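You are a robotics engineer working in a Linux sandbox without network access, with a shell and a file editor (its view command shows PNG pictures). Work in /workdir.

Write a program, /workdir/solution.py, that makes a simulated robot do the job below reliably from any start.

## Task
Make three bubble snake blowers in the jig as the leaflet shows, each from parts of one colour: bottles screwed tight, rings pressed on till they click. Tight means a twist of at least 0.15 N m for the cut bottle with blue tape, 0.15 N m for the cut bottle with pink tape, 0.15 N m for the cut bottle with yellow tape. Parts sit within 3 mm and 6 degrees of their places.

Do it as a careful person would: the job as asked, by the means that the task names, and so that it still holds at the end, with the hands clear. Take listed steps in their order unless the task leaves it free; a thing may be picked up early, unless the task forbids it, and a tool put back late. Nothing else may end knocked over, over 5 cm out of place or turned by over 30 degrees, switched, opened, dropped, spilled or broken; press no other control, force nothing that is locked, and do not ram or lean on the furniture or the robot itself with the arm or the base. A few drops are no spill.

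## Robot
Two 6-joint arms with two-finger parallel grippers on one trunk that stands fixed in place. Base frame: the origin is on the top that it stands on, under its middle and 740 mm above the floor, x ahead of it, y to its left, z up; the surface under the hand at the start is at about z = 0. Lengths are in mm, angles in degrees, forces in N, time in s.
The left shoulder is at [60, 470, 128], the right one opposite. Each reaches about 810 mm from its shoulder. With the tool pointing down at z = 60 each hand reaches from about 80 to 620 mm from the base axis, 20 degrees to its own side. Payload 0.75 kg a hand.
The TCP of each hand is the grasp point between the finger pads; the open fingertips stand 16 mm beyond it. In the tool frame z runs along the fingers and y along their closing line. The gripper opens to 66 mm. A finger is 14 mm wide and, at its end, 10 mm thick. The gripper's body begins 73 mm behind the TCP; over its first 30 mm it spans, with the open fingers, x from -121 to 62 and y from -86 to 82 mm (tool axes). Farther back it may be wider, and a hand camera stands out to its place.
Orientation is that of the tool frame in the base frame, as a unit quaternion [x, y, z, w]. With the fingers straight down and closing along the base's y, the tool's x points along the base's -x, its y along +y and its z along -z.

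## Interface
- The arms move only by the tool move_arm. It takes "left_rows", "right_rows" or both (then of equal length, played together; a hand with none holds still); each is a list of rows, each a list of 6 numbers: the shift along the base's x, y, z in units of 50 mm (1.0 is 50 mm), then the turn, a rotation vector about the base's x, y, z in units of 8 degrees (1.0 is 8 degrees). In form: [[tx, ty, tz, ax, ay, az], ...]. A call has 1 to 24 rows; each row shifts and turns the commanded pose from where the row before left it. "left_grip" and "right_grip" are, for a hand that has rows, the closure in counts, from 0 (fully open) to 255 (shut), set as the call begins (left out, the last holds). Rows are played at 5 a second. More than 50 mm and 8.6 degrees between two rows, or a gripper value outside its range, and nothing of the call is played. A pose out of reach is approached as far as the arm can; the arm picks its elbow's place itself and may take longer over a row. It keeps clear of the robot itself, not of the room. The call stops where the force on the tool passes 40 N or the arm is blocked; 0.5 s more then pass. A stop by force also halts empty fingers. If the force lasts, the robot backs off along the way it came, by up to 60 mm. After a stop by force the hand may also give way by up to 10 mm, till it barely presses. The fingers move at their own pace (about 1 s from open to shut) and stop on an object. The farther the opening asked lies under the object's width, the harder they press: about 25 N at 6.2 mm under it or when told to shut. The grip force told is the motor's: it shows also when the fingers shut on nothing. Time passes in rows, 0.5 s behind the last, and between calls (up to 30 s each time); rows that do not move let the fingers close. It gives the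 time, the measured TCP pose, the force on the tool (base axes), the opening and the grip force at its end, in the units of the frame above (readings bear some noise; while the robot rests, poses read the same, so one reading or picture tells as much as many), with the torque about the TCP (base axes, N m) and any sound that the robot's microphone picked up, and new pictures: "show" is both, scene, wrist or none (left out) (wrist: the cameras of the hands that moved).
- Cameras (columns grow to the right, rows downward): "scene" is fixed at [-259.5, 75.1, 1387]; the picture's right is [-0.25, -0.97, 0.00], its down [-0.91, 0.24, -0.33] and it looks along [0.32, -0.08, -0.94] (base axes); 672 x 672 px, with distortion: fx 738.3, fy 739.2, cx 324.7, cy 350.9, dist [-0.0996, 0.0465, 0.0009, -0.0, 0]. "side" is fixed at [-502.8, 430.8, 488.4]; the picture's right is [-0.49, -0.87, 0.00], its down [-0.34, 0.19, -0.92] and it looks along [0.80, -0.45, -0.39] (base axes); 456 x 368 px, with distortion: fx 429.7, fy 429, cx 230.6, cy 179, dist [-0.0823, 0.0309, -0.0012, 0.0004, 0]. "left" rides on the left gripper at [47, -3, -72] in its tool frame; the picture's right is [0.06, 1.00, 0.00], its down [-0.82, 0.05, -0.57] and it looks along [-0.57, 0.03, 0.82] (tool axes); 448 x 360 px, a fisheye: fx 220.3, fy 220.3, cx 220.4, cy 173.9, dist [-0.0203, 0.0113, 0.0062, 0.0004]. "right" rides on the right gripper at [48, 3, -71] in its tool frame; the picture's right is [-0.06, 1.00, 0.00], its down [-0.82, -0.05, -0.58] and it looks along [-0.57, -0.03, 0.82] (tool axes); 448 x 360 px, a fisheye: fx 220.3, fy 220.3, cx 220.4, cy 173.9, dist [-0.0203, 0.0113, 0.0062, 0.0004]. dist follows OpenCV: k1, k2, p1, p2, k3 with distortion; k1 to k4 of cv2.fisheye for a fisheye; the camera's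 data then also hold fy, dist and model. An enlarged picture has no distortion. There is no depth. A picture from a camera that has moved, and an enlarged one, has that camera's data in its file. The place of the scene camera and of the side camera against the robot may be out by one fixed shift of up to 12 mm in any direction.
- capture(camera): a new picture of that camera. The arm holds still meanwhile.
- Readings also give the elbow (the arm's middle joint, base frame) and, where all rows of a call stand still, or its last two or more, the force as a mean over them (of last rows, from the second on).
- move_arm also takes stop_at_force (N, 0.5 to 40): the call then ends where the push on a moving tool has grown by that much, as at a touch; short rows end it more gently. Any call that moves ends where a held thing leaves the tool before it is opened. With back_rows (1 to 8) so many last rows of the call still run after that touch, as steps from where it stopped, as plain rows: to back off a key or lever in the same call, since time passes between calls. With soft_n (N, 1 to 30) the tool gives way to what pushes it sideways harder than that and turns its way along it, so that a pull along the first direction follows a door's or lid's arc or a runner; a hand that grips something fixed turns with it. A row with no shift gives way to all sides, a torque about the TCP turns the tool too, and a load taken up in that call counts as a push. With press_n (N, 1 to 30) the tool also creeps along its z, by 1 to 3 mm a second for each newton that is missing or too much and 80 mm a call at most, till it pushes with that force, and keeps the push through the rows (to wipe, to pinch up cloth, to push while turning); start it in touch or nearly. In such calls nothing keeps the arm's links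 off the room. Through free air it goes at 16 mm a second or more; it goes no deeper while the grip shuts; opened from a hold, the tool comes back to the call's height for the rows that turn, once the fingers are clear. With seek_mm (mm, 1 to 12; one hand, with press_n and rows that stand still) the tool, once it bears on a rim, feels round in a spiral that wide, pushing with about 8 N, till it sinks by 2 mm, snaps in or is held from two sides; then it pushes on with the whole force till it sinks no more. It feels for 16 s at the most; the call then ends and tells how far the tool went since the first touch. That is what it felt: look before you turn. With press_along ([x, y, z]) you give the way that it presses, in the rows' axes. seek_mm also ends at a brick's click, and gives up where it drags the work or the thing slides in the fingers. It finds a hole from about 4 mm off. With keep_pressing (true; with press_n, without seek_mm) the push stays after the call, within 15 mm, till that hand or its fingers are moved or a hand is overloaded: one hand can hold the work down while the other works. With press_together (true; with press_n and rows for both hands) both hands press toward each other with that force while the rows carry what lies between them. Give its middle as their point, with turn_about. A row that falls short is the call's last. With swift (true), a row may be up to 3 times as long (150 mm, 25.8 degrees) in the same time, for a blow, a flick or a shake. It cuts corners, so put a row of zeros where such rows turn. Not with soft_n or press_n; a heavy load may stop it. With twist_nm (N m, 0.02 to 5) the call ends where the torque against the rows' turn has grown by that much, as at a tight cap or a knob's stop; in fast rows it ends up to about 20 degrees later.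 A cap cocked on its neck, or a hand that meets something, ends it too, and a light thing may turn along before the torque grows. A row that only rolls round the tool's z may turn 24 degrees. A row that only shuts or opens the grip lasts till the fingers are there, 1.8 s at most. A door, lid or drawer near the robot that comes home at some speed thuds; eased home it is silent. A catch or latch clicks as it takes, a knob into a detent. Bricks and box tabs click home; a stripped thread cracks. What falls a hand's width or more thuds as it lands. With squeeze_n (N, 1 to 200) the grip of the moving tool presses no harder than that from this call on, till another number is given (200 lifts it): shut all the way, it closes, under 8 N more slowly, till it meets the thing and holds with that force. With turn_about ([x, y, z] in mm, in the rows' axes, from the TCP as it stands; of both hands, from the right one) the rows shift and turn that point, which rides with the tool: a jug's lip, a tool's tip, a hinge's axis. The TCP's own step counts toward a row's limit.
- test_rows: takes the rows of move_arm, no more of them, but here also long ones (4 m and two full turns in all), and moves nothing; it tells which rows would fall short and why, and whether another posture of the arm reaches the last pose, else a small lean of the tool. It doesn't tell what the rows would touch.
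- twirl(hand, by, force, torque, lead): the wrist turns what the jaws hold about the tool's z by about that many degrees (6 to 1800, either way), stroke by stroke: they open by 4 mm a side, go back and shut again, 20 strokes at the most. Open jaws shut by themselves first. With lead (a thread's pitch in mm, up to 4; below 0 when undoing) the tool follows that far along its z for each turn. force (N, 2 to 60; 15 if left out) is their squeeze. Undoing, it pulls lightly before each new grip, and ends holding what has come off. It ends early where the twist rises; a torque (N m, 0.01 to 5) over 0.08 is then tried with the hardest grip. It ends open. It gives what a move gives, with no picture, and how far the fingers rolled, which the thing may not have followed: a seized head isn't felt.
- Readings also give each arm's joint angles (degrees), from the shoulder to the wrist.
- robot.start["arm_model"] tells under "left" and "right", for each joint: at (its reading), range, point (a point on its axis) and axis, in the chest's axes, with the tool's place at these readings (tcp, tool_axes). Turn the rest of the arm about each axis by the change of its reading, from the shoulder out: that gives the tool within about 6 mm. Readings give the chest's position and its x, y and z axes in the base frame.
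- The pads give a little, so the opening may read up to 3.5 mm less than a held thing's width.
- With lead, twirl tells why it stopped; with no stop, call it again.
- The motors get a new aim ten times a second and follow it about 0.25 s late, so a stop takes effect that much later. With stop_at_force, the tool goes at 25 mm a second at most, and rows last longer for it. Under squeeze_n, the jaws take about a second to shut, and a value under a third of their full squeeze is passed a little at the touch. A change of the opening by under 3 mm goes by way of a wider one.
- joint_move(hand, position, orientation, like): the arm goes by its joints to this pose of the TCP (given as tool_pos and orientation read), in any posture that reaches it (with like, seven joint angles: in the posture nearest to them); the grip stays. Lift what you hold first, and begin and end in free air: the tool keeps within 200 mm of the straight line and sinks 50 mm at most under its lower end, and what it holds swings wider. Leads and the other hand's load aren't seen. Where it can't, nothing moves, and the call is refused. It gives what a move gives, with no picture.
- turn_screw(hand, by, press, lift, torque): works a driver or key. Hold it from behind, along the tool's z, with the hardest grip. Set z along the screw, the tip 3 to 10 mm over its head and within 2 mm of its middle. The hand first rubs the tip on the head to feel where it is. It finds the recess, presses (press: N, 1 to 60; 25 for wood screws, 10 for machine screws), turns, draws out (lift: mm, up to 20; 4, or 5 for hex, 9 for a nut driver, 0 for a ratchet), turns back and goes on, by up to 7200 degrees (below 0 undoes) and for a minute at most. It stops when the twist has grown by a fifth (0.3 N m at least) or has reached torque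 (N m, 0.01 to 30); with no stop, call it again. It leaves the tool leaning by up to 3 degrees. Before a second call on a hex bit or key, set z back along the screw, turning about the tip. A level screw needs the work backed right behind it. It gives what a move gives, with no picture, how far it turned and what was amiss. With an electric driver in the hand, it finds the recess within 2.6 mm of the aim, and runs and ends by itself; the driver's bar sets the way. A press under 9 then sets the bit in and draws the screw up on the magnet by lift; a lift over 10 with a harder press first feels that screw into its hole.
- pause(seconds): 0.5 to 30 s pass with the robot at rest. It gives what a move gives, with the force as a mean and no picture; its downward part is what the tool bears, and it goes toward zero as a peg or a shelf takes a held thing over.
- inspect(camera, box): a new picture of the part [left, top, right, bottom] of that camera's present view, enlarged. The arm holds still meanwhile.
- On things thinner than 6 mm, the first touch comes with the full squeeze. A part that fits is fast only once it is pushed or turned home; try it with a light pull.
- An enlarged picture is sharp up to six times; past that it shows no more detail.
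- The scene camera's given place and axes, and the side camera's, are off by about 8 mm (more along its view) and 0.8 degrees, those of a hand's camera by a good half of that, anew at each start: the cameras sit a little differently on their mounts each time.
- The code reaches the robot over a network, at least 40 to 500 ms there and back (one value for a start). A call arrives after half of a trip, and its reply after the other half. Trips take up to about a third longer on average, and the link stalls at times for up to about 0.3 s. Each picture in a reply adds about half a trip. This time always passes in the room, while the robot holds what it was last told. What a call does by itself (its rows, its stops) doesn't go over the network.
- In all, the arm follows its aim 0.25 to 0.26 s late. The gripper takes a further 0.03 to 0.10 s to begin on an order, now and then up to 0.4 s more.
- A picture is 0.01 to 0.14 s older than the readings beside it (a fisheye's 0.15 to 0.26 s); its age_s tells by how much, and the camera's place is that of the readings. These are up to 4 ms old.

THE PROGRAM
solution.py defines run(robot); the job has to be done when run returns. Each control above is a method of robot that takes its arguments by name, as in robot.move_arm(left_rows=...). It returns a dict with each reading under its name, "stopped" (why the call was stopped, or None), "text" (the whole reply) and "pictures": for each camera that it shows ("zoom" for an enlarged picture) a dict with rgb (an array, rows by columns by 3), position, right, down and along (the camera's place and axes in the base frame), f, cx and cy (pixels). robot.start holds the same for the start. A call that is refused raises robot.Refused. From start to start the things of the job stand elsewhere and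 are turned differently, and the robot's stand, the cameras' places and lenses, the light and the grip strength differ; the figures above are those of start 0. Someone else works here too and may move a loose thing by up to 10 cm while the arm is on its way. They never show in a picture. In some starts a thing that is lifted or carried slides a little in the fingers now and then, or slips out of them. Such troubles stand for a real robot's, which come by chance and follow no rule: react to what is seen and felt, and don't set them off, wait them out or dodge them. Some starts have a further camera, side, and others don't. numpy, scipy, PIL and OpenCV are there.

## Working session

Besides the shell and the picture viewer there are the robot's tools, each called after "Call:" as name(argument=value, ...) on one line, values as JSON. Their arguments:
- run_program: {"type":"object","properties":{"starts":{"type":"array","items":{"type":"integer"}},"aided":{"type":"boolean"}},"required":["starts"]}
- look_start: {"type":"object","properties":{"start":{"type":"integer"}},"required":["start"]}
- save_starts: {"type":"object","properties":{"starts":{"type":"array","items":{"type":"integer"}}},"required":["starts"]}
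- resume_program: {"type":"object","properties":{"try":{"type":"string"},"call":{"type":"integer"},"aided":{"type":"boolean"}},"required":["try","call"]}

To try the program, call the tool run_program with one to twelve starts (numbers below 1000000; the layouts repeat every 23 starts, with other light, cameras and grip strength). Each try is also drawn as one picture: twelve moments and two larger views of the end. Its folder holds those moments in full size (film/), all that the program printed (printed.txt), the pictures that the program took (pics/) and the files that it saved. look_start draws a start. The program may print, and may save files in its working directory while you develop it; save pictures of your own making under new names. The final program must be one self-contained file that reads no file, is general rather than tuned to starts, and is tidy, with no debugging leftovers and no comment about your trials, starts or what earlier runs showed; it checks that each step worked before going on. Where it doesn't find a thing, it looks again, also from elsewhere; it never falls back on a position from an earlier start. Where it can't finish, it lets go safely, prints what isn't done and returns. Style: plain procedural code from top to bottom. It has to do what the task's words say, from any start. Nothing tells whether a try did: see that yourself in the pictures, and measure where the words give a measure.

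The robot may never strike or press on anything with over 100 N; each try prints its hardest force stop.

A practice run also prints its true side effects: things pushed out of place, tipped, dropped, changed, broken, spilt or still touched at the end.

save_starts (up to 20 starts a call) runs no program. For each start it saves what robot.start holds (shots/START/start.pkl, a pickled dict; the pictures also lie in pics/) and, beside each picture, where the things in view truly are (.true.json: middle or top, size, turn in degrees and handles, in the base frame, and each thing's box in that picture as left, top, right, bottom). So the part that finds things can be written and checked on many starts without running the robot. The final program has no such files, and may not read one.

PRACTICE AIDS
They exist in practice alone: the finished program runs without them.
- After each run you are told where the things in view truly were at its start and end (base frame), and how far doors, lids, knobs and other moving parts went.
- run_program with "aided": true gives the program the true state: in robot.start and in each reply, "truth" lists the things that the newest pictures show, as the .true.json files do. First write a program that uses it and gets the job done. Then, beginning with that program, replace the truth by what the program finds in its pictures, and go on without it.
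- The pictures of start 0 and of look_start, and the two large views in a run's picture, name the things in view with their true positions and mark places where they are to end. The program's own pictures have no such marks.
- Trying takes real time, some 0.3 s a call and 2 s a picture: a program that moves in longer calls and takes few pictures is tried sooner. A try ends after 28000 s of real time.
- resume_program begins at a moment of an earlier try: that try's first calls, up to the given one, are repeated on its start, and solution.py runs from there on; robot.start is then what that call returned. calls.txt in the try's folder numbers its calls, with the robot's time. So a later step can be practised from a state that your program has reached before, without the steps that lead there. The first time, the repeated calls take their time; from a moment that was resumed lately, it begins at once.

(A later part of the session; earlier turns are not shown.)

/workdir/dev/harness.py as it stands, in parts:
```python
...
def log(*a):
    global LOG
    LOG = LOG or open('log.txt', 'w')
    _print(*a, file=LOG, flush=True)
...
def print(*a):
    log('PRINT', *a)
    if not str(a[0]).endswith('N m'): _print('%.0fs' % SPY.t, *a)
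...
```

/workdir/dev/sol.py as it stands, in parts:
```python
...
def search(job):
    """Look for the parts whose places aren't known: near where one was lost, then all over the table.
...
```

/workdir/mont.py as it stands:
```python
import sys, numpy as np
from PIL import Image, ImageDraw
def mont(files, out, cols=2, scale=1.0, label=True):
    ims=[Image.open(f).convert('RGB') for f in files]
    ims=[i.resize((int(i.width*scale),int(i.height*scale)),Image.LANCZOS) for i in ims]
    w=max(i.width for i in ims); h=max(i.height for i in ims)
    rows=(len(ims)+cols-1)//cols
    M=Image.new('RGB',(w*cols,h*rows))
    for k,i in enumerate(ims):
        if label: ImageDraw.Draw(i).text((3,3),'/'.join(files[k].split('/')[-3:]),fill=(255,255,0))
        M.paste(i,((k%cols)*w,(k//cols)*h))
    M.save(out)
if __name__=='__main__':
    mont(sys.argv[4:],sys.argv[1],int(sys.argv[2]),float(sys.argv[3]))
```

```bash
cd /workdir && sed -n '/PLAN (.hood., .yellow/,/PLAN (.hood., .pink/p' runs/040_start310/log.txt | tail -32 | cut -c1-220; python3 mont.py tmp/c.png 4 0.8 runs/040_start310/fit05[23]*.jpg runs/040_start310/fit064[14].jpg; ls runs/040_start310/fit05[23]*.jpg
```

```text
#519 1040s travel<sight_seat  right_rows=3  | [ 362.2 -118.1  207.4] F[-8 -9 -4] Tq[0.13, -0.21, 0.0] w52.4 g10  
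#520 1040s travel<sight_seat  right_rows=1  | [ 362.7 -114.6  193.9] F[-8 -9 -5] Tq[0.12, -0.18, -0.07] w52.4 g10  
    travel miss [ 1.7  2.  -4.8]
#521 1041s zoom<find_closely  right_rows=1  | [ 362.7 -114.4  193.9] F[-7 -9 -4] Tq[0.14, -0.18, -0.08] w52.4 g10  
#522 1041s zoom<find_closely inspect camera=right   
    fit0522 sight_seat bottle-yellow ok n2 sup 0.28 match 0.06 moved [-0.4  3.4 -0.4] [ 0.4  0.1 -0. ] -> [ 302.1 -101.2   44. ] lean [ 0.2 -0.3] yaw 56.2 
#523 1044s travel<bring_over  right_rows=6  | [ 311.7 -101.   201.1] F[ 8 10  3] Tq[-0.16, 0.17, -0.01] w52.4 g10  
#524 1045s travel<bring_over  right_rows=1  | [ 312.6 -100.4  193.9] F[-1 -2  0] Tq[-0.02, -0.04, 0.0] w52.4 g10  
    travel miss [-0.6  0.   1.7]
#525 1046s measure_in_hand<bring_over  right_rows=1  | [ 312.9 -100.1  192.7] F[-4 -5 -2] Tq[0.09, -0.07, 0.0] w52.4 g10  
#526 1047s zoom<find_closely  right_rows=1  | [ 312.9 -100.1  192.6] F[-3 -5 -2] Tq[0.1, -0.05, -0.02] w52.4 g9  
#527 1047s zoom<find_closely inspect camera=right   
    fit0527 measure_in_hand hood-yellow ok n2 sup 0.64 match 0.97 moved [ 2.4  0.4 -0.2] [-0.6 -3.2 -2.2] -> [ 304.5 -100.1  174.2] lean [-3.5  0.6] yaw -5.8 
#528 1049s settle<hold_over  right_rows=2  | [ 311.6 -100.6  183.9] F[-5 -7 -3] Tq[0.14, -0.21, -0.05] w52.4 g10  
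#529 1050s settle<hold_over  right_rows=1  | [ 311.  -100.8  182.9] F[-2 -2  1] Tq[-0.16, -0.03, 0.01] w52.4 g10  
#530 1050s settle<hold_over  right_rows=1  | [ 311.3 -102.4  181.8] F[ 8 10  2] Tq[0.12, -0.01, -0.04] w52.4 g10  
#531 1051s settle<hold_over  right_rows=1  | [ 311.2 -102.6  181.8] F[7 9 2] Tq[-0.14, 0.18, 0.06] w52.4 g10  
#532 1052s settle<hold_over  right_rows=1  | [ 312.  -101.1  181.5] F[-6 -8 -2] Tq[0.08, -0.17, -0.04] w52.4 g10  
    settle miss [ 0.3  0.1 -1. ] [ 0.1 -0.1  0. ]
#533 1054s lower<push_home  right_rows=5  | [ 310.5 -102.5  168.2] F[0 1 3] Tq[-0.15, 0.18, 0.01] w52.4 g10  
    lower to 12.0 got 10.8 off [-1.4 -1.3]
#534 1056s lower<push_home  right_rows=4  | [ 310.6 -102.6  157.6] F[2 1 5] Tq[-0.16, 0.15, 0.02] w52.4 g9  
    lower to 0.0 got 0.2 off [-1.3 -1.2]
#535 1056s let_go<install  right_rows=1  | [ 311.3 -103.8  156.7] F[5 5 7] Tq[-0.09, 0.11, 0.0] w52.4 g10  
#536 1057s set_fingers<let_go  right_rows=1 squeeze_n=200 right_grip=1  | [ 311.1 -104.4  156.1] F[1 2 3] Tq[-0.09, 0.11, -0.03] w65.7 g0  
#537 1059s lift<let_go  right_rows=5  | [ 311.6 -103.3  191.8] F[-7 -8 -3] Tq[0.1, -0.16, 0.0] w65.7 g0  
#538 1060s zoom<find_closely  right_rows=1  | [ 311.6 -103.3  191.9] F[-6 -8 -3] Tq[0.13, -0.19, -0.03] w65.7 g0  
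#539 1060s zoom<find_closely inspect camera=right   
    fit0539 stays_at hood-yellow ok n2 sup 0.59 match 0.98 moved [ 0.1 -1.2 -1.7] [-0.7 -1.2  0.3] -> [ 302.3 -102.1  138.3] lean [-1.1  0.9] yaw -3.5 
    STAYS True yellow hood
CHECKPOINT call 539
    PLAN ('hood', 'pink') at [143.2  -1.8   0.3] lean [0. 0.] yaw 3.5 cost 2.7 right tilt 15 socket pink -> [302.8   0.7 140. ] lean [0.1 0.2] yaw -22.4 cpu 240
runs/040_start310/fit0522.jpg
runs/040_start310/fit0527.jpg
runs/040_start310/fit0539.jpg
```

View /workdir/tmp/c.png

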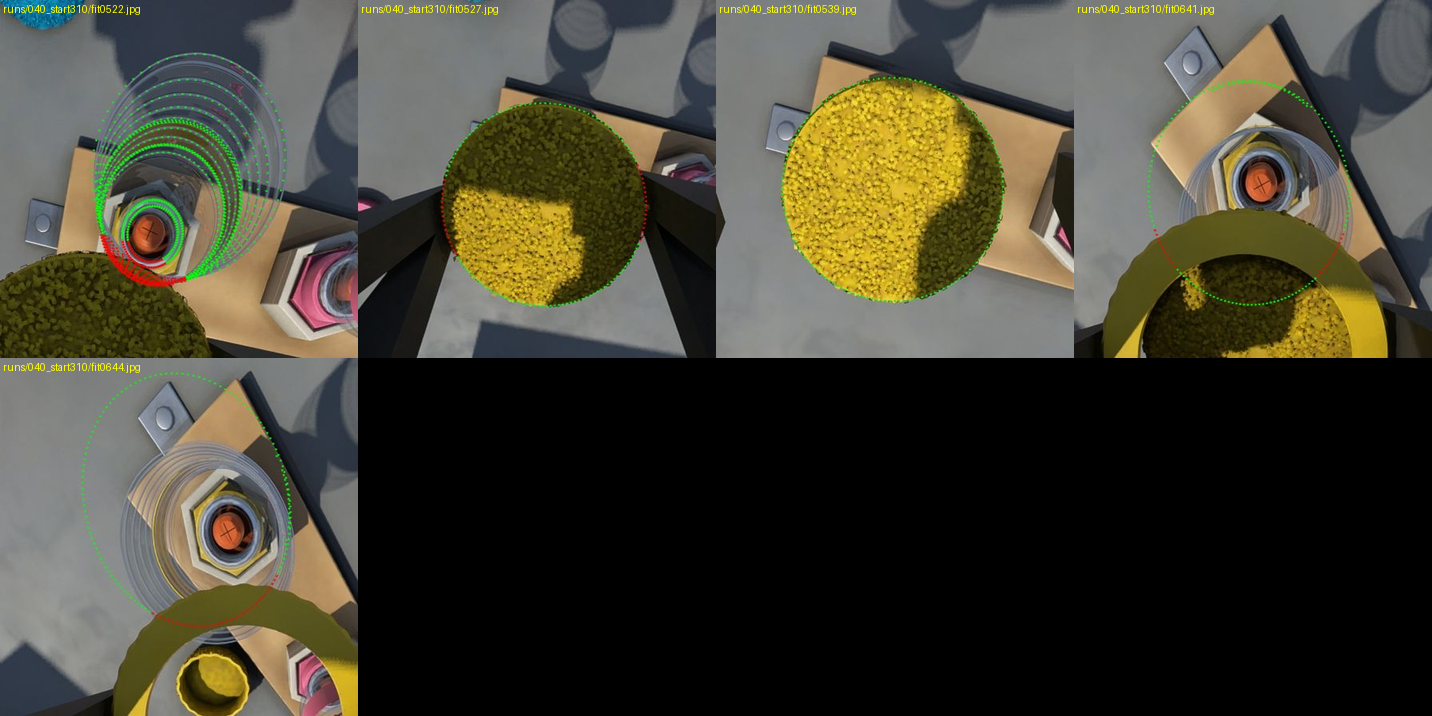

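```bash
cd /workdir && grep -n "heard" runs/040_start310/log.txt | cut -c1-220 | tail -8; sed -n '/PLAN (.hood., .pink/,/fit0641/p' runs/040_start310/log.txt | grep -E "travel<|PLAN|send_home|fit0|lift<" | cut -c1-150 | head -70; ls runs/040_start310/film; cat runs/040_start310/printed.txt | head
```

```text
938:#642 1225s travel<sight_seat  right_rows=2  | [318.4 -69.1 201.3] F[-5 -8 -4] Tq[0.18, -0.14, 0.03] w58.1 g18  {'heard': 'thud'}
    PLAN ('hood', 'pink') at [143.2  -1.8   0.3] lean [0. 0.] yaw 3.5 cost 2.7 right tilt 15 socket pink -> [302.8   0.7 140. ] lean [0.1 0.2] yaw -22
#541 1069s travel<pick  right_rows=23  | [145.1  -2.5  74.1] F[1 0 3] Tq[-0.18, -0.01, 0.06] w65.7 g0  
#542 1070s travel<pick  right_rows=2  | [144.1  -1.7  58.3] F[-1 -7  2] Tq[-0.2, 0.06, -0.02] w65.7 g0  
    fit0544 pick hood-pink ok n10 sup 0.34 match 0.95 moved [-1.6  2.9 -0.8] [ 0.4 -0.1  0.1] -> [141.6   1.1  -0.5] lean [-0.1 -0.4] yaw 3.7 
#550 1081s lift<pick  right_rows=5  | [145.6   4.4  56.7] F[ 1  5 -4] Tq[-0.09, -0.08, 0.04] w52.9 g11  
#551 1085s travel<sight_seat  right_rows=16  | [355.6 -10.  221.1] F[-5 -9 -4] Tq[0.23, -0.06, 0.01] w52.9 g10  
#552 1086s travel<sight_seat  right_rows=2  | [356.4 -11.2 198. ] F[1 1 2] Tq[-0.19, 0.04, 0.0] w52.9 g10  
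    fit0554 sight_seat bottle-pink ok n2 sup 0.29 match 0.24 moved [-1.   2.6  0.2] [-0.2  0.3  0. ] -> [301.7   3.   44.2] lean [0.4 0.4] yaw -162.3 
#555 1090s travel<bring_over  right_rows=5  | [306.4   3.6 205.3] F[0 1 2] Tq[-0.13, 0.16, 0.0] w52.9 g11  
#556 1091s travel<bring_over  right_rows=1  | [308.    6.2 190.7] F[-4 -8 -3] Tq[0.21, -0.04, 0.02] w52.9 g10  
    fit0559 measure_in_hand hood-pink ok n10 sup 0.40 match 0.96 moved [0.9 0.9 1.6] [-2.3  0.6  0.9] -> [303.9   6.  169. ] lean [1.1 2.9] yaw -21.5 
#570 1107s lift<let_go  right_rows=5  | [305.3   1.1 194.9] F[ 1  1 -4] Tq[0.22, -0.05, -0.01] w65.9 g0  
    fit0572 stays_at hood-pink ok n2 sup 0.41 match 0.96 moved [ 0.   0.1 -0.8] [ 1.  -2.1  0.4] -> [301.9   3.4 139.4] lean [-2.  -0.8] yaw -21.9 
    PLAN ('hood', 'blue') at [ 182.5 -188.     0. ] lean [0. 0.] yaw -23.6 cost 5.5 left tilt 30 socket blue -> [303.1 105.7 139.6] lean [0.1 0.2] yaw
#573 1114s travel<send_home  right_rows=18  | [ 269.3 -489.1  266.9] F[5 0 2] Tq[-0.05, -0.28, -0.01] w65.9 g0  
#574 1115s travel<send_home  right_rows=2  | [ 268.3 -489.8  251.9] F[-1  0  2] Tq[0.1, 0.22, 0.02] w65.9 g0  
#576 1127s travel<pick  left_rows=24  | [ 174.7 -185.1  208.2] F[-3 14 -3] Tq[0.22, -0.02, -0.03] w65.7 g0  
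#577 1128s travel<pick  left_rows=3  | [ 178.5 -188.5   73.1] F[-1  0  3] Tq[0.08, 0.1, 0.0] w65.7 g0  
#578 1129s travel<pick  left_rows=2  | [ 177.4 -185.2   58.1] F[-3 15 -1] Tq[-0.2, -0.06, -0.01] w65.7 g0  
    fit0580 pick hood-blue ok n2 sup 0.38 match 0.97 moved [ 3.  -3.5  0.1] [-0.   0.4 -0.9] -> [ 185.4 -191.4    0.2] lean [0.4 0. ] yaw -24.5 
#586 1138s lift<pick  left_rows=5  | [ 180.9 -190.2   50.7] F[ 1 -2 -6] Tq[-0.21, 0.01, -0.01] w53.3 g10  
#587 1144s travel<sight_seat  left_rows=21  | [276.5  80.1 273.3] F[ 4 -8  3] Tq[-0.19, -0.05, -0.05] w53.3 g10  
#588 1146s travel<sight_seat  left_rows=3  | [276.5  85.7 247.6] F[0 0 3] Tq[0.16, 0.01, 0.02] w53.3 g10  
    fit0590 sight_seat bottle-blue ok n10 sup 0.20 match 0.47 moved [ 1.6 -0.4 -0.1] [ 0.5 -0.3 -0.3] -> [304.5 105.   43.6] lean [-0.2 -0.4] yaw 3.6 
#591 1152s travel<bring_over  left_rows=3  | [301.4 107.9 197.2] F[ 0 -1  4] Tq[0.23, 0.04, 0.01] w53.3 g10  
    fit0594 measure_in_hand hood-blue ok n2 sup 0.37 match 0.96 moved [ 0.3 -0.8  3.9] [-0.1 -0.2 -0.2] -> [302.4 106.  177.2] lean [0.1 0.3] yaw 3.9 
#605 1167s lift<let_go  left_rows=5  | [306.9 102.5 192.2] F[ 1  0 -4] Tq[-0.2, -0.08, 0.01] w65.4 g0  
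    fit0607 stays_at hood-blue ok n2 sup 0.38 match 0.96 moved [ 0.7 -1.2 -0.1] [ 0.9  0.8 -0.1] -> [305.3 104.2 139.5] lean [ 0.9 -0.7] yaw 3.8 
    PLAN ('ring', 'yellow') at [ 320.5 -423.6    2. ] lean [0. 0.] yaw 3.1 cost 2.3 right tilt 0 socket yellow -> [ 302.6 -104.2  151.4] lean [0.1 0.2
#608 1173s travel<send_home  left_rows=13  | [269.3 482.  270.5] F[4 1 3] Tq[0.04, -0.22, 0.0] w65.4 g0  
#609 1174s travel<send_home  left_rows=3  | [266.8 486.7 252.2] F[0 0 3] Tq[0.02, 0.19, 0.06] w65.4 g0  
#611 1178s travel<pick  right_rows=7  | [ 325.5 -432.6   66.8] F[0 0 3] Tq[-0.06, 0.22, -0.01] w65.9 g0  
#612 1179s travel<pick  right_rows=2  | [ 326.7 -429.1   56.4] F[-4 -1  0] Tq[0.03, 0.0, -0.02] w65.9 g0  
    fit0614 pick ring-yellow ok n10 sup 0.45 match 0.87 moved [ 1.2  0.8 -2.2] [-0.3  0.5  1.4] -> [ 321.8 -422.8   -0.2] lean [0.5 0.3] yaw 4.5 
#619 1189s lift<pick  right_rows=5  | [ 328.8 -428.    51. ] F[ 1  0 -5] Tq[0.0, -0.21, 0.03] w58.4 g19  
#620 1194s travel<sight_seat  right_rows=21  | [ 298.4 -117.9  230. ] F[-2 -3  0] Tq[-0.06, 0.1, 0.0] w58.4 g20  
#621 1196s travel<sight_seat  right_rows=2  | [ 298.3 -115.7  214.3] F[0 0 3] Tq[-0.09, 0.14, 0.0] w58.4 g20  
    fit0623 sight_seat hood-yellow ok n2 sup 0.40 match 0.94 moved [-1.5  1.7 -0.3] [ 0.3  0.1 -0.5] -> [ 301.1 -102.6  140.1] lean [ 0.2 -0.1] yaw -4
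#624 1198s travel<bring_over  right_rows=2  | [ 309.7 -100.   199.7] F[-5 -7 -2] Tq[-0.23, 0.1, -0.02] w58.4 g19  
    fit0627 measure_in_hand ring-yellow ok n22 sup 0.43 match 0.76 moved [1.5 1.  2.2] [-0.2 -0.4 -0.9] -> [302.9 -99.6 183.8] lean [0.2 0.9] yaw 55.3
#638 1220s lift<install  right_rows=5  | [ 310.5 -101.8  202.7] F[ 1  1 -5] Tq[0.14, -0.18, -0.01] w58.1 g18  
#639 1222s travel<sight_seat  right_rows=3  | [323.2 -89.3 202. ] F[-5 -8 -4] Tq[0.12, -0.21, 0.02] w58.1 g19  
    fit0641 sight_seat hood-yellow NONE n10 sup 0.02 match 0.18 moved [-0.8 -4.2 -0.5] [-0. -0.  0.] -> [ 301.7 -108.5  139.9] lean [0.1 0.2] yaw -3.8
00_0s.png
01_71s.png
02_106s.png
03_158s.png
04_222s.png
05_314s.png
06_485s.png
07_693s.png
08_902s.png
09_1054s.png
10_1235s.png
11_1409s.png
1229s the place for the yellow ring is not to be seen
1280s the place for the yellow ring is not to be seen
1329s the place for the yellow ring is not to be seen
1384s the place for the yellow ring is not to be seen
1409s Not done: blue ring, pink ring, yellow ring
```

View /workdir/runs/040_start310/film.png

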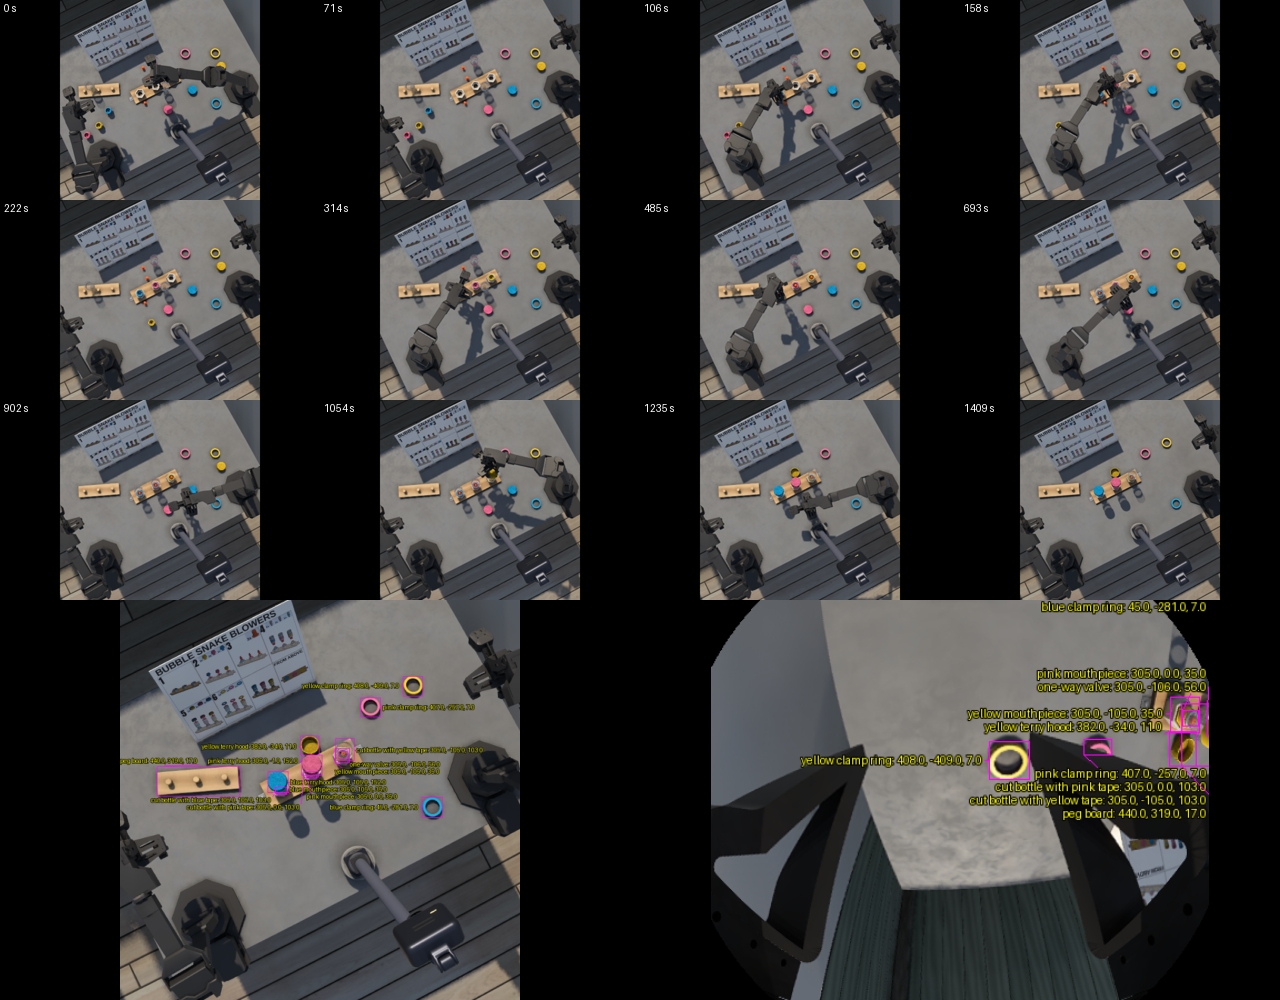

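```bash
cd /workdir && sed -n '/^#624 /,/^#643 /p' runs/040_start310/log.txt | cut -c1-200; cat > dev/t36.py <<'E'
# ring pushes: heights and clicks
import glob,re,sys
for f in sorted(glob.glob('/workdir/runs/0[34][1590]_*/log.txt')):
    kind=None; seq=[]; out=[]
    for l in open(f):
        m=re.search(r"PLAN \('(\w+)'",l)
        if m: kind=m[1]
        if kind!='ring': continue
        if 'lower<push_home' in l:
            F=re.search(r'F\[(.*?)\]',l)[1].split(); snap='snap' in l or 'click' in l
        m=re.search(r'lower to (\S+) got (\S+) off \[(.*)\]',l)
        if m and 'F' in dir():
            seq.append('%s%s/%s'%(m[2],'*' if snap else '',F[2])); off=m[3]
        if seq and ('let_go<install' in l or 'lift<install' in l): out.append(' '.join(seq)+(' FAIL' if 'lift<' in l else '')+' (%s)'%' '.join(off.split())); seq=[]
        if 'set_down' in l: seq=[]
    if out: print(f.split('/')[-2][4:],' | '.join(out))
E
python3 dev/t36.py
```

```text
#624 1198s travel<bring_over  right_rows=2  | [ 309.7 -100.   199.7] F[-5 -7 -2] Tq[-0.23, 0.1, -0.02] w58.4 g19  
    travel miss [-0.3  1.4 -3.4]
#625 1199s measure_in_hand<bring_over  right_rows=1  | [310.4 -99.2 199.6] F[-4 -6 -2] Tq[-0.17, 0.1, -0.01] w58.4 g20  
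#626 1200s zoom<find_closely  right_rows=1  | [310.5 -99.1 199.7] F[-4 -6 -2] Tq[-0.17, 0.05, -0.02] w58.4 g19  
#627 1200s zoom<find_closely inspect camera=right   
    fit0627 measure_in_hand ring-yellow ok n22 sup 0.43 match 0.76 moved [1.5 1.  2.2] [-0.2 -0.4 -0.9] -> [302.9 -99.6 183.8] lean [0.2 0.9] yaw 55.3 
#628 1207s settle<hold_over  right_rows=2  | [ 309.9 -100.3  177.9] F[4 9 1] Tq[-0.23, 0.04, -0.04] w58.4 g20  
#629 1208s settle<hold_over  right_rows=3  | [ 310.1 -100.8  193.6] F[ 2  2 -3] Tq[0.15, -0.15, 0.02] w58.4 g19  
#630 1209s settle<hold_over  right_rows=2  | [ 307.2 -103.8  184.7] F[ 4 10  2] Tq[-0.24, 0.07, 0.01] w58.4 g19  
#631 1210s settle<hold_over  right_rows=1  | [ 308.7 -103.6  184.1] F[1 1 3] Tq[-0.18, 0.17, 0.0] w58.4 g19  
#632 1211s settle<hold_over  right_rows=1  | [ 308.9 -102.8  183.3] F[0 2 3] Tq[-0.17, 0.15, 0.0] w58.4 g19  
    settle miss [ 0.3 -0.5  0.2] [ 0.  -0.3 -0.2]
#633 1212s lower<push_home  right_rows=4  | [ 307.9 -102.6  174.6] F[2 3 9] Tq[-0.07, 0.15, -0.02] w58.7 g19  
    lower to 6.0 got 7.5 off [-0.7 -0.3]
#634 1213s lower<push_home  right_rows=3  | [ 308.4 -102.9  171.4] F[ 2  3 14] Tq[-0.11, 0.14, 0.01] w58.6 g19  
    lower to 0.0 got 4.3 off [-0.1 -0.6]
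#635 1215s lower<push_home  right_rows=3  | [ 308.8 -102.7  171.3] F[ 0  1 19] Tq[-0.23, 0.27, -0.01] w58.6 g19  
    lower to -4.0 got 4.2 off [ 0.4 -0.3]
#636 1216s lower<push_home  right_rows=5  | [ 309.3 -103.1  171.1] F[ 0 -1 21] Tq[-0.32, 0.09, 0.03] w58.6 g19  
    lower to -9.0 got 4.0 off [ 1.  -0.6]
#637 1218s lower<push_home  right_rows=7  | [ 310.3 -103.1  166.6] F[-1  0 25] Tq[-0.25, 0.17, -0.01] w58.1 g18  
    lower to -16.0 got -0.6 off [ 2.1 -0.5]
#638 1220s lift<install  right_rows=5  | [ 310.5 -101.8  202.7] F[ 1  1 -5] Tq[0.14, -0.18, -0.01] w58.1 g18  
#639 1222s travel<sight_seat  right_rows=3  | [323.2 -89.3 202. ] F[-5 -8 -4] Tq[0.12, -0.21, 0.02] w58.1 g19  
    travel miss [-0.8  0.4  3.8]
#640 1222s zoom<find_closely  right_rows=1  | [323.2 -89.2 202. ] F[-5 -7 -4] Tq[0.14, -0.17, -0.04] w58.1 g18  
#641 1222s zoom<find_closely inspect camera=right   
    fit0641 sight_seat hood-yellow NONE n10 sup 0.02 match 0.18 moved [-0.8 -4.2 -0.5] [-0. -0.  0.] -> [ 301.7 -108.5  139.9] lean [0.1 0.2] yaw -3.8 
#642 1225s travel<sight_seat  right_rows=2  | [318.4 -69.1 201.3] F[-5 -8 -4] Tq[0.18, -0.14, 0.03] w58.1 g18  {'heard': 'thud'}
    travel miss [-0.2  0.6  3.2]
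#643 1226s zoom<find_closely  right_rows=1  | [318.5 -68.9 201.4] F[-5 -8 -3] Tq[0.18, -0.18, 0.02] w58.1 g18  
start23 8.0/6 1.3/5 -0.3*/13 (1.3 0.3) | 9.8/6 0.7*/5 (0.3 -0.3) | 5.8/4 0.3*/8 (0.3 -0.)
start25 5.0/3 -0.1*/4 (-0.4 -0.5) | 8.5/4 -0.3/4 -1.1*/9 (-0. 1.) | 6.1/3 1.8/5 0.3*/13 (2. 0.5)
start26 8.0/7 1.0/4 -0.4*/7 (0. -0.2) | 5.9/4 0.5*/7 (1.4 -0.) | 8.9/8 FAIL (0.4 1.1) | 8.5/2 1.9/5 1.1*/10 (0.3 0.8)
start28 1.9/3 -0.7*/8 (0.2 0.8) | 6.1/2 0.7/4 -0.4*/8 (1.3 0.3) | 5.5/5 1.5*/10 (0.2 0.4)
start29 8.3/7 -0.8*/6 (-0.1 -0.1) | 4.6/3 0.8/3 -0.8*/13 (0.4 -0.) | 3.4/4 1.7/7 0.8*/13 (0.9 1.1)
start31 4.8/3 -0.2*/6 (1. -0.3) | 3.8/2 1.0/2 0.1*/4 (-0.8 -2.1) | 7.1/2 1.6*/10 (0.4 -0.3)
start34 8.1/8 2.4/8 -0.1*/13 (-0. -0.9) | 5.4/2 -0.3*/9 (-0.4 -2.3) | 2.6/3 1.3/4 0.9/4 0.5*/7 (1. 1.1)
start36 3.9/2 0.2*/4 (-0.9 0.3) | 7.0/3 1.0/6 0.1*/15 (1. -1.5) | 10.0/11 FAIL (2. 0.4) | 3.1/4 0.3*/5 (-1.2 0.5)
start43 9.2/7 0.8*/4 (0.8 -1.9) | 9.0/6 0.6/5 0.5/5 -0.3*/14 (0.8 1.3) | 3.8/3 -0.2*/9 (0.5 -0.4)
start205 7.9/5 -0.9*/8 (-0.3 -0.9) | 6.3/4 0.2*/6 (0.5 -0.2) | 5.5/3 0.8*/8 (0.2 0.2)
start209 8.5/3 0.2/3 -0.2/2 -1.8*/11 (1. 0.8) | 5.5/3 0.8*/10 (-1.3 1.4) | 6.1/3 1.7/5 0.6*/14 (0.1 -0.5)
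start300 8.1/11 2.1/3 -0.0/8 -1.4*/14 (-0.1 -0.1) | 5.3/1 1.3/4 -1.4*/10 (0.6 1.5) | 5.3/2 1.1*/8 (0.2 1.2)
start301 10.0/5 0.1*/10 (-0.7 -0.8) | 5.0/2 0.7/3 0.3/5 -0.5*/6 (0.6 1.5) | 5.4/2 1.4/4 0.1*/16 (1.9 -0.9)
start302 7.7/2 0.1*/7 (0.1 0.4) | 5.7/3 0.2/2 -2.0/5 -6.2/10 -10.4/11 FAIL (1.1 -0.) | 5.0/3 -1.6/3 -3.7/3 -6.5/5 -7.8/9 FAIL (1.1 1.5) | 6.9/2 0.3/2 -5.4/3 -8.2/6 -13.8/12 FAIL (0.7 1.2) | 6.8/3 1.5/3 -2.1/3 -8.2/4 -14.0/4 FAIL (-1. -1.2) | 20.6/17 FAIL (0.7 4.6) | 6.3/2 0.6*/5 (-0.3 -0.5) | 6.5/3 1.0/6 -0.1*/11 (0.1 1.3)
start303 6.6/2 1.4/4 0.2*/13 (0.7 0.6) | 7.4/3 2.1/6 1.3*/8 (0.7 -0.7) | 10.5/4 1.8/2 1.1*/1 (-0. -0.6)
start304 9.1/5 7.7/16 FAIL (2.5 0.7) | 5.8/4 1.9*/9 (-0.5 -0.3) | 9.1/5 -0.7*/6 (0.1 -0.8) | 2.6/4 1.1*/10 (-0.7 -1.)
start305 7.0/3 1.6/2 -0.1*/10 (0.5 0.9) | 6.5/3 -0.5*/8 (-0.3 -0.1) | 2.1/4 -0.3*/10 (0.4 -0.4)
start306 3.8/2 -0.3*/10 (-0.2 -0.) | 2.3/3 2.0/4 0.3*/14 (1.2 0.7) | 9.8/4 8.4/9 FAIL (2.3 0.1) | 9.9/5 0.4/6 0.4/2 -0.7*/11 (-0.2 1.9)
start307 7.1/2 1.4/4 0.4*/14 (0.6 0.8) | 8.1/5 -0.6*/10 (-0. -0.5) | 2.7/3 0.4/3 -0.1/5 -0.5*/13 (0.6 0.4)
start308 3.5/5 -1.5/3 -2.9/3 -5.4*/12 (1.1 1.1) | 6.4/2 1.5/4 -0.7*/12 (0.1 0.3) | 6.7/2 0.5/5 -0.2*/8 (1. 0.3)
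start309 8.2/10 0.9/7 0.0/5 -2.8*/13 (-0.6 1.2) | 5.8/4 1.5/6 1.0*/13 (0.7 2.) | 7.6/8 -0.0*/10 (-1.1 1.2)
start310 7.5/9 4.3/14 4.2/19 4.0/21 -0.6/25 FAIL (2.1 -0.5)
start311 8.1/10 5.3/14 FAIL (-0.7 1.) | 8.6/10 FAIL (1.3 1.) | 6.2/3 1.0*/10 (2.1 -2.2) | 2.2/2 0.4*/11 (0.8 0.2) | 8.7/5 1.9/3 0.3/2 -0.8*/7 (0.6 -0.5)
start312 6.8/1 1.3/4 -0.0*/9 (1.4 -0.) | 5.9/2 0.2/4 -1.0*/14 (0.4 1.5) | 2.4/3 2.2/4 -0.0*/10 (0.5 0.6)
start313 7.9/13 4.4/16 3.5/18 2.0/21 -6.8*/19 (0.2 -0.1) | 9.1/2 1.5/4 0.5/1 0.0*/14 (0.5 0.6) | 8.3/6 0.1/5 -1.0*/12 (0.7 -1.2)
start315 3.8/2 0.1*/7 (-0.5 0.2) | 10.1/7 0.4*/10 (-0.2 0.) | 5.7/3 1.0/4 -0.6*/12 (1. -0.9)
```

```bash
cd /workdir && grep -n "FRICTION" src/*.py | head -3; cat > dev/t37.py <<'E'
import glob,re,sys
for f in sorted(glob.glob('/workdir/runs/0[34][1590]_*/log.txt')):
    seq=[]; out=[]; last=''
    for l in open(f):
        if 'turn<screw' in l or 'turn<tighten' in l:
            w=re.search(r' w(\S+) g',l)[1]; kind='S' if 'turn<screw' in l else 't'; stop='!' if 'STOP' in l else ''
        m=re.search(r'turn left (\S+) twist (\S+)',l)
        if m and 'kind' in dir() and kind:
            item='%s%d%s'%(stop,round(100*float(m[2])),'/'+w if kind=='S' else '')
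            if kind=='S':
                if seq: seq.append('['+item+']')
                last=item
            else:
                if not seq: seq=[last+':']
                seq.append(item)
            kind=None
        if 'PRINT' in l and seq: out.append(' '.join(seq)+' w'+w); seq=[]
    if out: print(f.split('/')[-2][9:],' | '.join(out))
E
python3 dev/t37.py
```

```text
src/f_motion.py:178:FRICTION = 8
src/f_motion.py:194:    """How hard the tool bears on what is under it; friction alone shows as up to FRICTION."""
src/f_motion.py:229:        limit = 0 if reply['stopped'] else np.inf if touching or push_of(arm) > FRICTION else play_at(goal)
23 !0/46.9: 18 33 42 w47.1 | !-1/46.2: 23 42 w46.6 | !-3/46.0: -1 8 14 9 9 5 6 1 [!-1/46.4] 8 20 28 w46.1
25 !3/46.2: 10 33 29 w46.8 | !-3/46.9: 6 20 27 w46.8 | !2/46.7: 8 24 35 w46.6
26 !-1/46.5: 9 32 33 w46.6 | 30/46.0: 17 26 17 26 25 w47.5 | 22/46.4: 15 25 29 w47.1
28 !1/46.6: 18 31 36 w47.1 | !-2/46.3: 9 31 38 w46.8 | !-8/46.7: 11 24 44 w46.3
29 !-1/46.2: 10 24 35 w47.2 | !-2/46.4: 14 36 41 w46.4 | !-2/46.7: 20 32 32 w46.7
31 !6/46.8: 20 41 w46.9 | !1/46.9: 5 24 30 w46.6 | !-2/46.7: 11 14 29 36 w46.7
34 !-2/46.7: 16 38 48 w46.8 | !-1/47.1: 17 31 38 w47.0 | !-4/46.6: 1 11 25 29 w46.9
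36 !-6/46.8: 6 22 24 w46.8 | !1/46.5: 23 35 w46.5 | !0/46.8: 16 35 45 w47.1
43 !-5/47.4: 2 5 17 16 30 23 w47.3 | !2/46.5: 12 19 26 45 w46.8 | !3/46.5: 10 26 39 w47.2
202 !-6/47.1: 9 28 37 w47.0
204 !-2/46.7: 14 25 31 w47.0
205 !-2/47.1: 5 16 28 39 w47.1 | !1/46.6: 10 32 34 w47.0 | 20/45.7: 34 40 w47.1
209 !1/46.7: 6 26 29 w46.8 | !-3/47.1: 16 33 26 w47.3 | 33/46.4: 31 34 w47.1
300 !-2/47.4: 14 22 32 w47.7 | 20/47.0: 28 33 w47.0 | !-5/47.2: 8 9 18 24 7 19 24 29 w47.1
301 !-1/45.2: 4 13 28 31 w45.1 | !2/46.9: 27 36 w46.9 | !-1/45.8: 6 5 14 26 33 w45.2
302 !-4/47.1: 7 30 32 w47.2 | !-1/47.0: 19 34 43 w46.6 | !8/47.1: 26 27 w47.4
303 36/46.7: 41 44 w47.1 | !-3/46.7: 11 29 38 w47.0 | !6/47.0: 25 40 w46.8
304 !0/47.2: 6 8 10 16 19 17 22 27 w46.3 | !-1/46.8: 4 19 29 32 w47.2 | !0/46.4: 5 22 31 w46.9
305 !0/46.6: 21 35 w46.8 | !-4/46.6: 10 24 20 40 43 w47.2 | !4/46.6: 15 19 38 44 w47.1
306 !1/47.0: 5 18 16 34 41 w47.1 | !-1/46.8: 15 29 36 w46.8 | !-6/44.8: 2 13 15 19 34 34 w46.9
307 !4/46.9: 23 35 w46.9 | !3/46.5: 15 23 26 w47.0 | !-1/47.0: 14 37 23 w47.5
308 !-3/46.9: 12 23 37 w47.4 | !1/46.3: 17 26 15 31 33 w47.4 | !-5/46.8: 18 22 30 w46.8
309 !-2/47.1: 5 11 30 33 w47.3 | !-1/47.1: 23 31 w47.3 | !-3/46.8: 8 15 25 33 w47.5
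310 !2/45.2: 5 19 29 45 w47.4 | !-2/47.4: 3 10 24 33 w47.6 | !2/46.7: 15 35 35 w47.0
311 !-5/46.8: 5 16 26 40 w47.1 | !1/46.5: 22 42 w46.8 | !0/46.6: 2 3 11 14 24 26 w47.0
312 26/47.0: 7 28 35 w46.9 | !-1/46.5: 10 21 29 w46.5 | !2/45.5: 11 30 41 w45.3
313 !2/47.0: 6 22 37 w47.0 | !-10/46.2: 16 21 28 w46.1 | !1/47.4: 0 8 25 38 w47.4
314 !-6/46.1: 18 36 51 w46.6 | !2/47.1: 11 17 23 11 16 -2 16 30 w19.0 | !2/45.2: 12 34 34 w45.2
315 18/47.0: 14 15 31 38 w47.0 | 30/46.9: 31 36 w46.9 | !4/46.6: 14 13 17 20 33 30 w47.4
```

```bash
cd /workdir && cat src/g_plan.py && sed -n 172,260p src/f_motion.py
```

```text
# ---------------------------------------------------------------- choosing hands, grasps and resting places

TILTS = [0, 15, -15, 30, -30, 45, -45, 60, -60, 75, 90, 105, 120, 135]  # of the hand against the part's axis
GRIP_HEIGHTS = {'mouthpiece': 41, 'valve': 22, 'bottle': 96, 'hood': 11, 'ring': 7.5}
GRIPS = {kind: [(height, tilt) for tilt in TILTS] for kind, height in GRIP_HEIGHTS.items()}
GRIPS['bottle'] = [(height, tilt) for tilt in TILTS for height in (96, 68, 8) if height > 8 or tilt >= 90]
for upended in ('mouthpiece', 'valve'):
    GRIPS[upended] += [(1, tilt) for tilt in (135, 150, 165)]
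TELLING_TILTS = {'mouthpiece': 30, 'valve': 0}  # below these, the camera looks too nearly along the part to see it lean
RISES = {'mouthpiece': 48, 'valve': 40, 'bottle': 42, 'hood': 36, 'ring': 36}  # straight way down to a part or a place
BEARERS = {'valve': 'mouthpiece', 'bottle': 'mouthpiece', 'hood': 'bottle', 'ring': 'hood'}
SEATS = {'mouthpiece': 12.6, 'valve': 30, 'bottle': 31.7, 'hood': 96, 'ring': 11}  # above the origin of the bearer
PADS = np.array([3.2, 0, 11])  # in the tool frame
HEADINGS = np.arange(0, 360, 20)
NO_MOVE = dict(cost=np.inf)


def part_for(kind, colour):
    return kind, 'orange' if kind == 'valve' else colour


def placed(job, kind, colour):
    """The part of a kind that sits in the blower of a colour, or None."""
    return next((thing for thing in job['things'] if thing['socket'] == colour and thing['part'][0] == kind), None)


def seat_of(job, kind, colour):
    bearer = placed(job, BEARERS.get(kind), colour)
    return (bearer['T'] if bearer else job['jig'] @ shift(SOCKETS[colour])) @ shift(z=SEATS[kind])


def width_at(kind, height):
    return 2 * np.interp(height, *np.array(PROFILES[kind]).T)


def opening_for(width):
    return min(66., width + 18)


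def grasp_of(height, tilt, heading):
    """A tool pose in a part's frame, with the middle of the pads on the part's axis."""
    return pointing(UP * height, heading, tilt) @ shift(*-PADS)


def strain(arm, kind, width, tool, points):
    """How awkward it is to come straight down to a tool pose with open fingers; infinite where it can't be done."""
    if tool[2, 2] > -.2 or abs(tool[2, 1]) > .45:
        return np.inf
    path = [joints_for(arm, shift(z=rise) @ tool) for rise in (RISES[kind], 0, RISES[kind] / 2)]
    if any(q is None for q in path):
        return np.inf
    room = 12.
    for q in path:
        room = min(room, arm_room(arm['hand'], q, opening_for(width), points))
        if room < 1:
            return np.inf
    elbow, (roll, pitch, twist) = min(q[2] for q in path), np.abs(path[1][3:])
    failures = sum(norm(T[:3, 3] - tool[:3, 3]) < 20 and np.sum(T[:3, :3] * tool[:3, :3]) > 2.85 for T in arm['failed'])
    return (12 / room + (max(0, 60 - elbow) / 12) ** 2 + (roll / 70) ** 2 + (twist / 170) ** 2 + max(0, 25 - pitch) / 10
            + ((180 - lean(tool)) / 30) ** 2 + 20 * tool[2, 1] ** 2 + 4 * failures)


def covered(kind, T, points, margin):
    """Whether any of the points lies in the way of a part that goes straight up from T."""
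    P = apply(inv(T), np.vstack([points[:, :3] - UP * rise for rise in range(8, RISES[kind], 8)]))
    return (norm(P[:, :2], axis=1) < np.interp(P[:, 2], *np.array(PROFILES[kind]).T, -99, -99) + margin).any()


def place_for(job, thing, T, socket=None, gone=()):
    """A pose for a thing among the obstacles, with room to remember how awkward its grasps are."""
    stack = [other for other in job['things'] if socket and other['socket'] == socket]
    points = obstacles(job, thing, *stack, *gone)
    blocked = covered(thing['part'][0], T, points[len(job['furniture']):], 5 if socket else -3)
    near = norm(points[:, :2] - T[:2, 3], axis=1) < 170 + 1.2 * points[:, 2]
    return dict(kind=thing['part'][0], T=T, socket=socket, points=points[near], blocked=blocked, strains={})


def strains_at(place, arm, height, tilt):
    """How awkward each heading of a grasp is. A bottle is screwed in with an upright hand."""
    key, kind = (arm['hand'], height, tilt), place['kind']
    if key not in place['strains']:
        barred = place['blocked'] or place['socket'] and kind == 'bottle' and (tilt, height) != (0, GRIP_HEIGHTS[kind])
        unsure = max(0, TELLING_TILTS.get(kind, tilt) - tilt) / 7 if place['socket'] else 0
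        place['strains'][key] = np.full(len(HEADINGS), np.inf) if barred else np.array(
            [strain(arm, kind, width_at(kind, height), place['T'] @ grasp_of(height, tilt, heading), place['points'])
             for heading in HEADINGS]) + abs(height - GRIP_HEIGHTS[kind]) / 50 + unsure
    return place['strains'][key]


def best_move(job, start, goal):
    """The best way for one hand to take a part from one place to another."""
    best, kind, turns = NO_MOVE, start['kind'], HEADINGS - HEADINGS[:, None]
    for (height, tilt), arm in itertools.product(GRIPS[kind], job['arms'].values()):
        if (max(0, abs(tilt) - lean(goal['T'])) / 30) ** 2 + 2 > best['cost']:
            break
        picks = strains_at(start, arm, height, tilt)
        if np.isinf(picks).all():
            continue
        costs = picks[:, None] + strains_at(goal, arm, height, tilt)
        if kind == 'mouthpiece' and goal['socket']:
            costs[turns % 60 != 0] = np.inf
        i, j = np.unravel_index(costs.argmin(), costs.shape)
        if costs[i, j] < best['cost']:
            best = dict(cost=costs[i, j], arm=arm, grasp=grasp_of(height, tilt, HEADINGS[i]), width=width_at(kind, height),
                        goal=goal['T'] @ spin(turns[i, j]), socket=goal['socket'])
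    return best


def cheapest(moves):
    return min(moves, key=lambda move: move['cost'], default=NO_MOVE)


def best_way(job, start, goal, *stops):
    """The first move and the whole cost of the best way that calls at no more than one place of each list of stops."""
    best = best_move(job, start, goal)
    for place in stops[0] if stops and best['cost'] > 10 else []:
        move = best_move(job, start, place)
        if move['cost'] + 4 < best['cost']:
            best = cheapest([best, dict(move, cost=move['cost'] + 2 + best_way(job, place, goal, *stops[1:])['cost'])])
    return best


def free_spots(job, kind):
    """Free spots on the table, some that suit each hand and some that suit both."""
    spots, points = mesh(np.arange(120, 481, 15), np.arange(-420, 421, 15)).reshape(-1, 2), obstacles(job)
    room = cKDTree(points[points[:, 2] < 200, :2]).query(spots)[0] - radius_of(kind)
    left, right = (norm(spots - SHOULDER[:2] * [1, s], axis=1) for s in SIDE.values())
    for reach, count in ((np.maximum(left, right), 3), (np.abs(left - 350), 2), (np.abs(right - 350), 2)):
        score = np.where(room > 18, reach - 2 * np.minimum(room, 70), np.inf)
        for _ in range(count):
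            if np.isfinite(score.min()):
                spot = spots[score.argmin()]
                score[norm(spots - spot, axis=1) < 70] = np.inf
                yield spot


def resting_places(job, thing):
    """Free places where a thing can stand, and free places where it can lie."""
    kind, points = thing['part'][0], obstacles(job, thing)
    spots = list(free_spots(job, kind))
    lying = [on_table(kind, rot([0, 0, yaw]) @ rot([0, LYING[kind], 0]), spot)
             for spot in spots[-4:] for yaw in range(0, 360, 60) if kind in LYING]
    return ([place_for(job, thing, shift(*spot)) for spot in spots],
            [place_for(job, thing, T) for T in lying if part_room(kind, T, points) > 15])


def least_strain(job, place):
    best = np.inf
    for (height, tilt), arm in itertools.product(GRIPS[place['kind']], job['arms'].values()):
        if best > 6:
            best = min(best, strains_at(place, arm, height, tilt).min())
    return best


def gap_to(thing, point):
    """The distance, seen from above, from a point to a thing."""
    return norm(apply(thing['T'], SKINS[thing['part'][0]][:, :3])[:, :2] - point[:2], axis=1).min()


def hindrance(job, thing, place, waiting):
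    """The loose thing that had better be cleared away from a place, if any."""
    middle, awkward = centre_of(dict(thing, T=place['T'])), least_strain(job, place)
    near = sorted((other for other in job['things'] if not other['socket'] and gap_to(other, middle) < 120
                   and not any(other is one for one in (thing, *waiting))), key=lambda other: gap_to(other, middle))
    for count, other in enumerate(near[:4] if awkward > 6 else [], 1):
        if least_strain(job, place_for(job, thing, place['T'], place['socket'], near[:count])) + 4 < awkward:
            return other
    return None


def ends_for(job, thing, colour):
    """The place of a thing and, with a colour, its seat in that blower."""
    start = place_for(job, thing, thing['T'])
    return [start, place_for(job, thing, seat_of(job, thing['part'][0], colour), colour)] if colour else [start]


def next_move(job, thing, colour=None, waiting=()):
    """The move that gets a thing nearer to the blower of a colour or, with no colour, out of the way."""
    ends, best = ends_for(job, thing, colour), NO_MOVE
    for place in ends if len(waiting) < 2 else []:
        other = hindrance(job, thing, place, waiting)
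        move = next_move(job, other, None, (*waiting, thing)) if other else NO_MOVE
        if move['cost'] < 40:
            return dict(move, cost=move['cost'] + 8)
    standing, lying = resting_places(job, thing)
    for stops in ([standing], [lying + standing, standing]):
        if best['cost'] > 25 and colour:
            best = best_way(job, *ends, *stops)
        elif best['cost'] > 25:
            best = cheapest(best_move(job, *ends, place) for place in stops[0])
    return dict(best, thing=thing)


def plan(job, steps):
    """The next move toward one of the steps: to a blower, to a better place, or clearing the way."""
    pairs = [(thing, colour) for kind, colour in steps for thing in job['things']
             if thing['part'] == part_for(kind, colour) and not thing['socket']]
    best = cheapest(dict(best_move(job, *ends_for(job, *pair)), thing=pair[0]) for pair in pairs)
    for pair in pairs:
        if best['cost'] > (10 if best.get('socket') else 25):
            best = cheapest([best, next_move(job, *pair)])
    return best


    raise RuntimeError('no free way for the %s arm' % arm['hand'])


# ---------------------------------------------------------------- moving

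STILL = [0.] * 6
FRICTION = 8


def play_at(q):
    """How far each joint's aim runs ahead of the joint when it moves; the shoulder's grows with its load."""
    return np.array([.12, np.clip(.47 + .013 * q[1], .3, .95), .45, .05, .08, .1])


def take_reading(job, reply):
    for hand, arm in job['arms'].items():
        arm.update(reply=reply, q=read_joints(reply, hand) + arm['offsets'], width=reply[hand + '_gripper_width'])
        if arm['held']:
            arm['held']['T'] = tool_of(arm) @ arm['grip']


def push_of(arm):
    """How hard the tool bears on what is under it; friction alone shows as up to FRICTION."""
    return arm['reply'][arm['hand'] + '_contact_force'][2]


def rows_for(arm, path):
    """Rows that lead the joints along a path, taking up each joint's play where it turns round."""
    rows, q = [], arm['q']
    for target in path:
        play = play_at(q)
        lead = np.where(np.abs(target - q) > .08, np.sign(target - q) * play, np.clip(arm['lead'], -play, play))
        A, B = (forward(arm['hand'], aim - arm['offsets']) for aim in (q + arm['lead'], target + lead))
        row = np.r_[(B[:3, 3] - A[:3, 3]) / 50, rotvec(B[:3, :3] @ A[:3, :3].T) / 8]
        count = int(max(norm(row[:3]), norm(row[3:])) / .98) + 1
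        rows += [(row / count).tolist()] * count
        q, arm['lead'] = target, lead
    return rows


def drive(job, paths, show=False, touching=False, **options):
    """Play a path of joint angles for each hand named; gives the last reply.

    In free air, a miss is made up for in later moves. In touch it is not, so the push stays bounded."""
    arms = [job['arms'][hand] for hand in paths]
    rows = {arm['hand'] + '_rows': rows_for(arm, paths[arm['hand']]) for arm in arms}
    count = max(1, max(map(len, rows.values())) + 2 * show)
    for first in range(0, count, 24):
        last = min(first + 24, count)
        reply = job['robot'].move_arm(**{key: (value + [STILL] * count)[first:last] for key, value in rows.items()},
                                      show='wrist' if show and last == count else 'none', **options)
        job['heard'] += str(reply.get('heard') or '')
        if reply['stopped']:
            break
    goals = [(paths[arm['hand']] or [arm['q']])[-1] for arm in arms]
    take_reading(job, reply)
    for arm, goal in zip(arms, goals):
        limit = 0 if reply['stopped'] else np.inf if touching or push_of(arm) > FRICTION else play_at(goal)
        arm['lead'] = np.clip(arm['lead'] + goal - arm['q'], -limit, limit)
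    if reply['stopped'] and 'torque' not in reply['stopped']:
        job['upset'] = True
        raise RuntimeError(reply['stopped'])
    return reply


def reaching(arm, T):
    """The joint angles for a tool pose; where that would stretch the arm, the tool leans a little."""
    axis = unit(np.cross(UP, SHOULDER * [1, SIDE[arm['hand']], 1] - T[:3, 3]))
    for angle in range(12):
        q = inverse(arm['hand'], nudge(T, np.r_[0, 0, 0, angle * axis], T[:3, 3]) @ shift(*-tcp_offset(arm)))
        if q is not None and q[2] > 18:
            return q
    raise RuntimeError('out of reach of the %s arm' % arm['hand'])


def line_to(arm, goal, step):
    """Joint angles along the straight line from the tool's pose to the goal."""
    start = tool_of(arm)
    way = np.r_[goal[:3, 3] - start[:3, 3], rotvec(goal[:3, :3] @ start[:3, :3].T)]
    count = int(max(norm(way[:3]), 2 * norm(way[3:])) / step) + 1
    return [reaching(arm, nudge(start, way * k / count, start[:3, 3])) for k in range(1, count + 1)]


def glide(job, arm, goal, step=10., **options):
    return drive(job, {arm['hand']: line_to(arm, goal, step)}, **options)


def settle(job, arm, goal, point=(0, 0, 0), within=.8):
    """Come down in ever shorter steps till a point that rides with the tool is where the goal puts it.
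```

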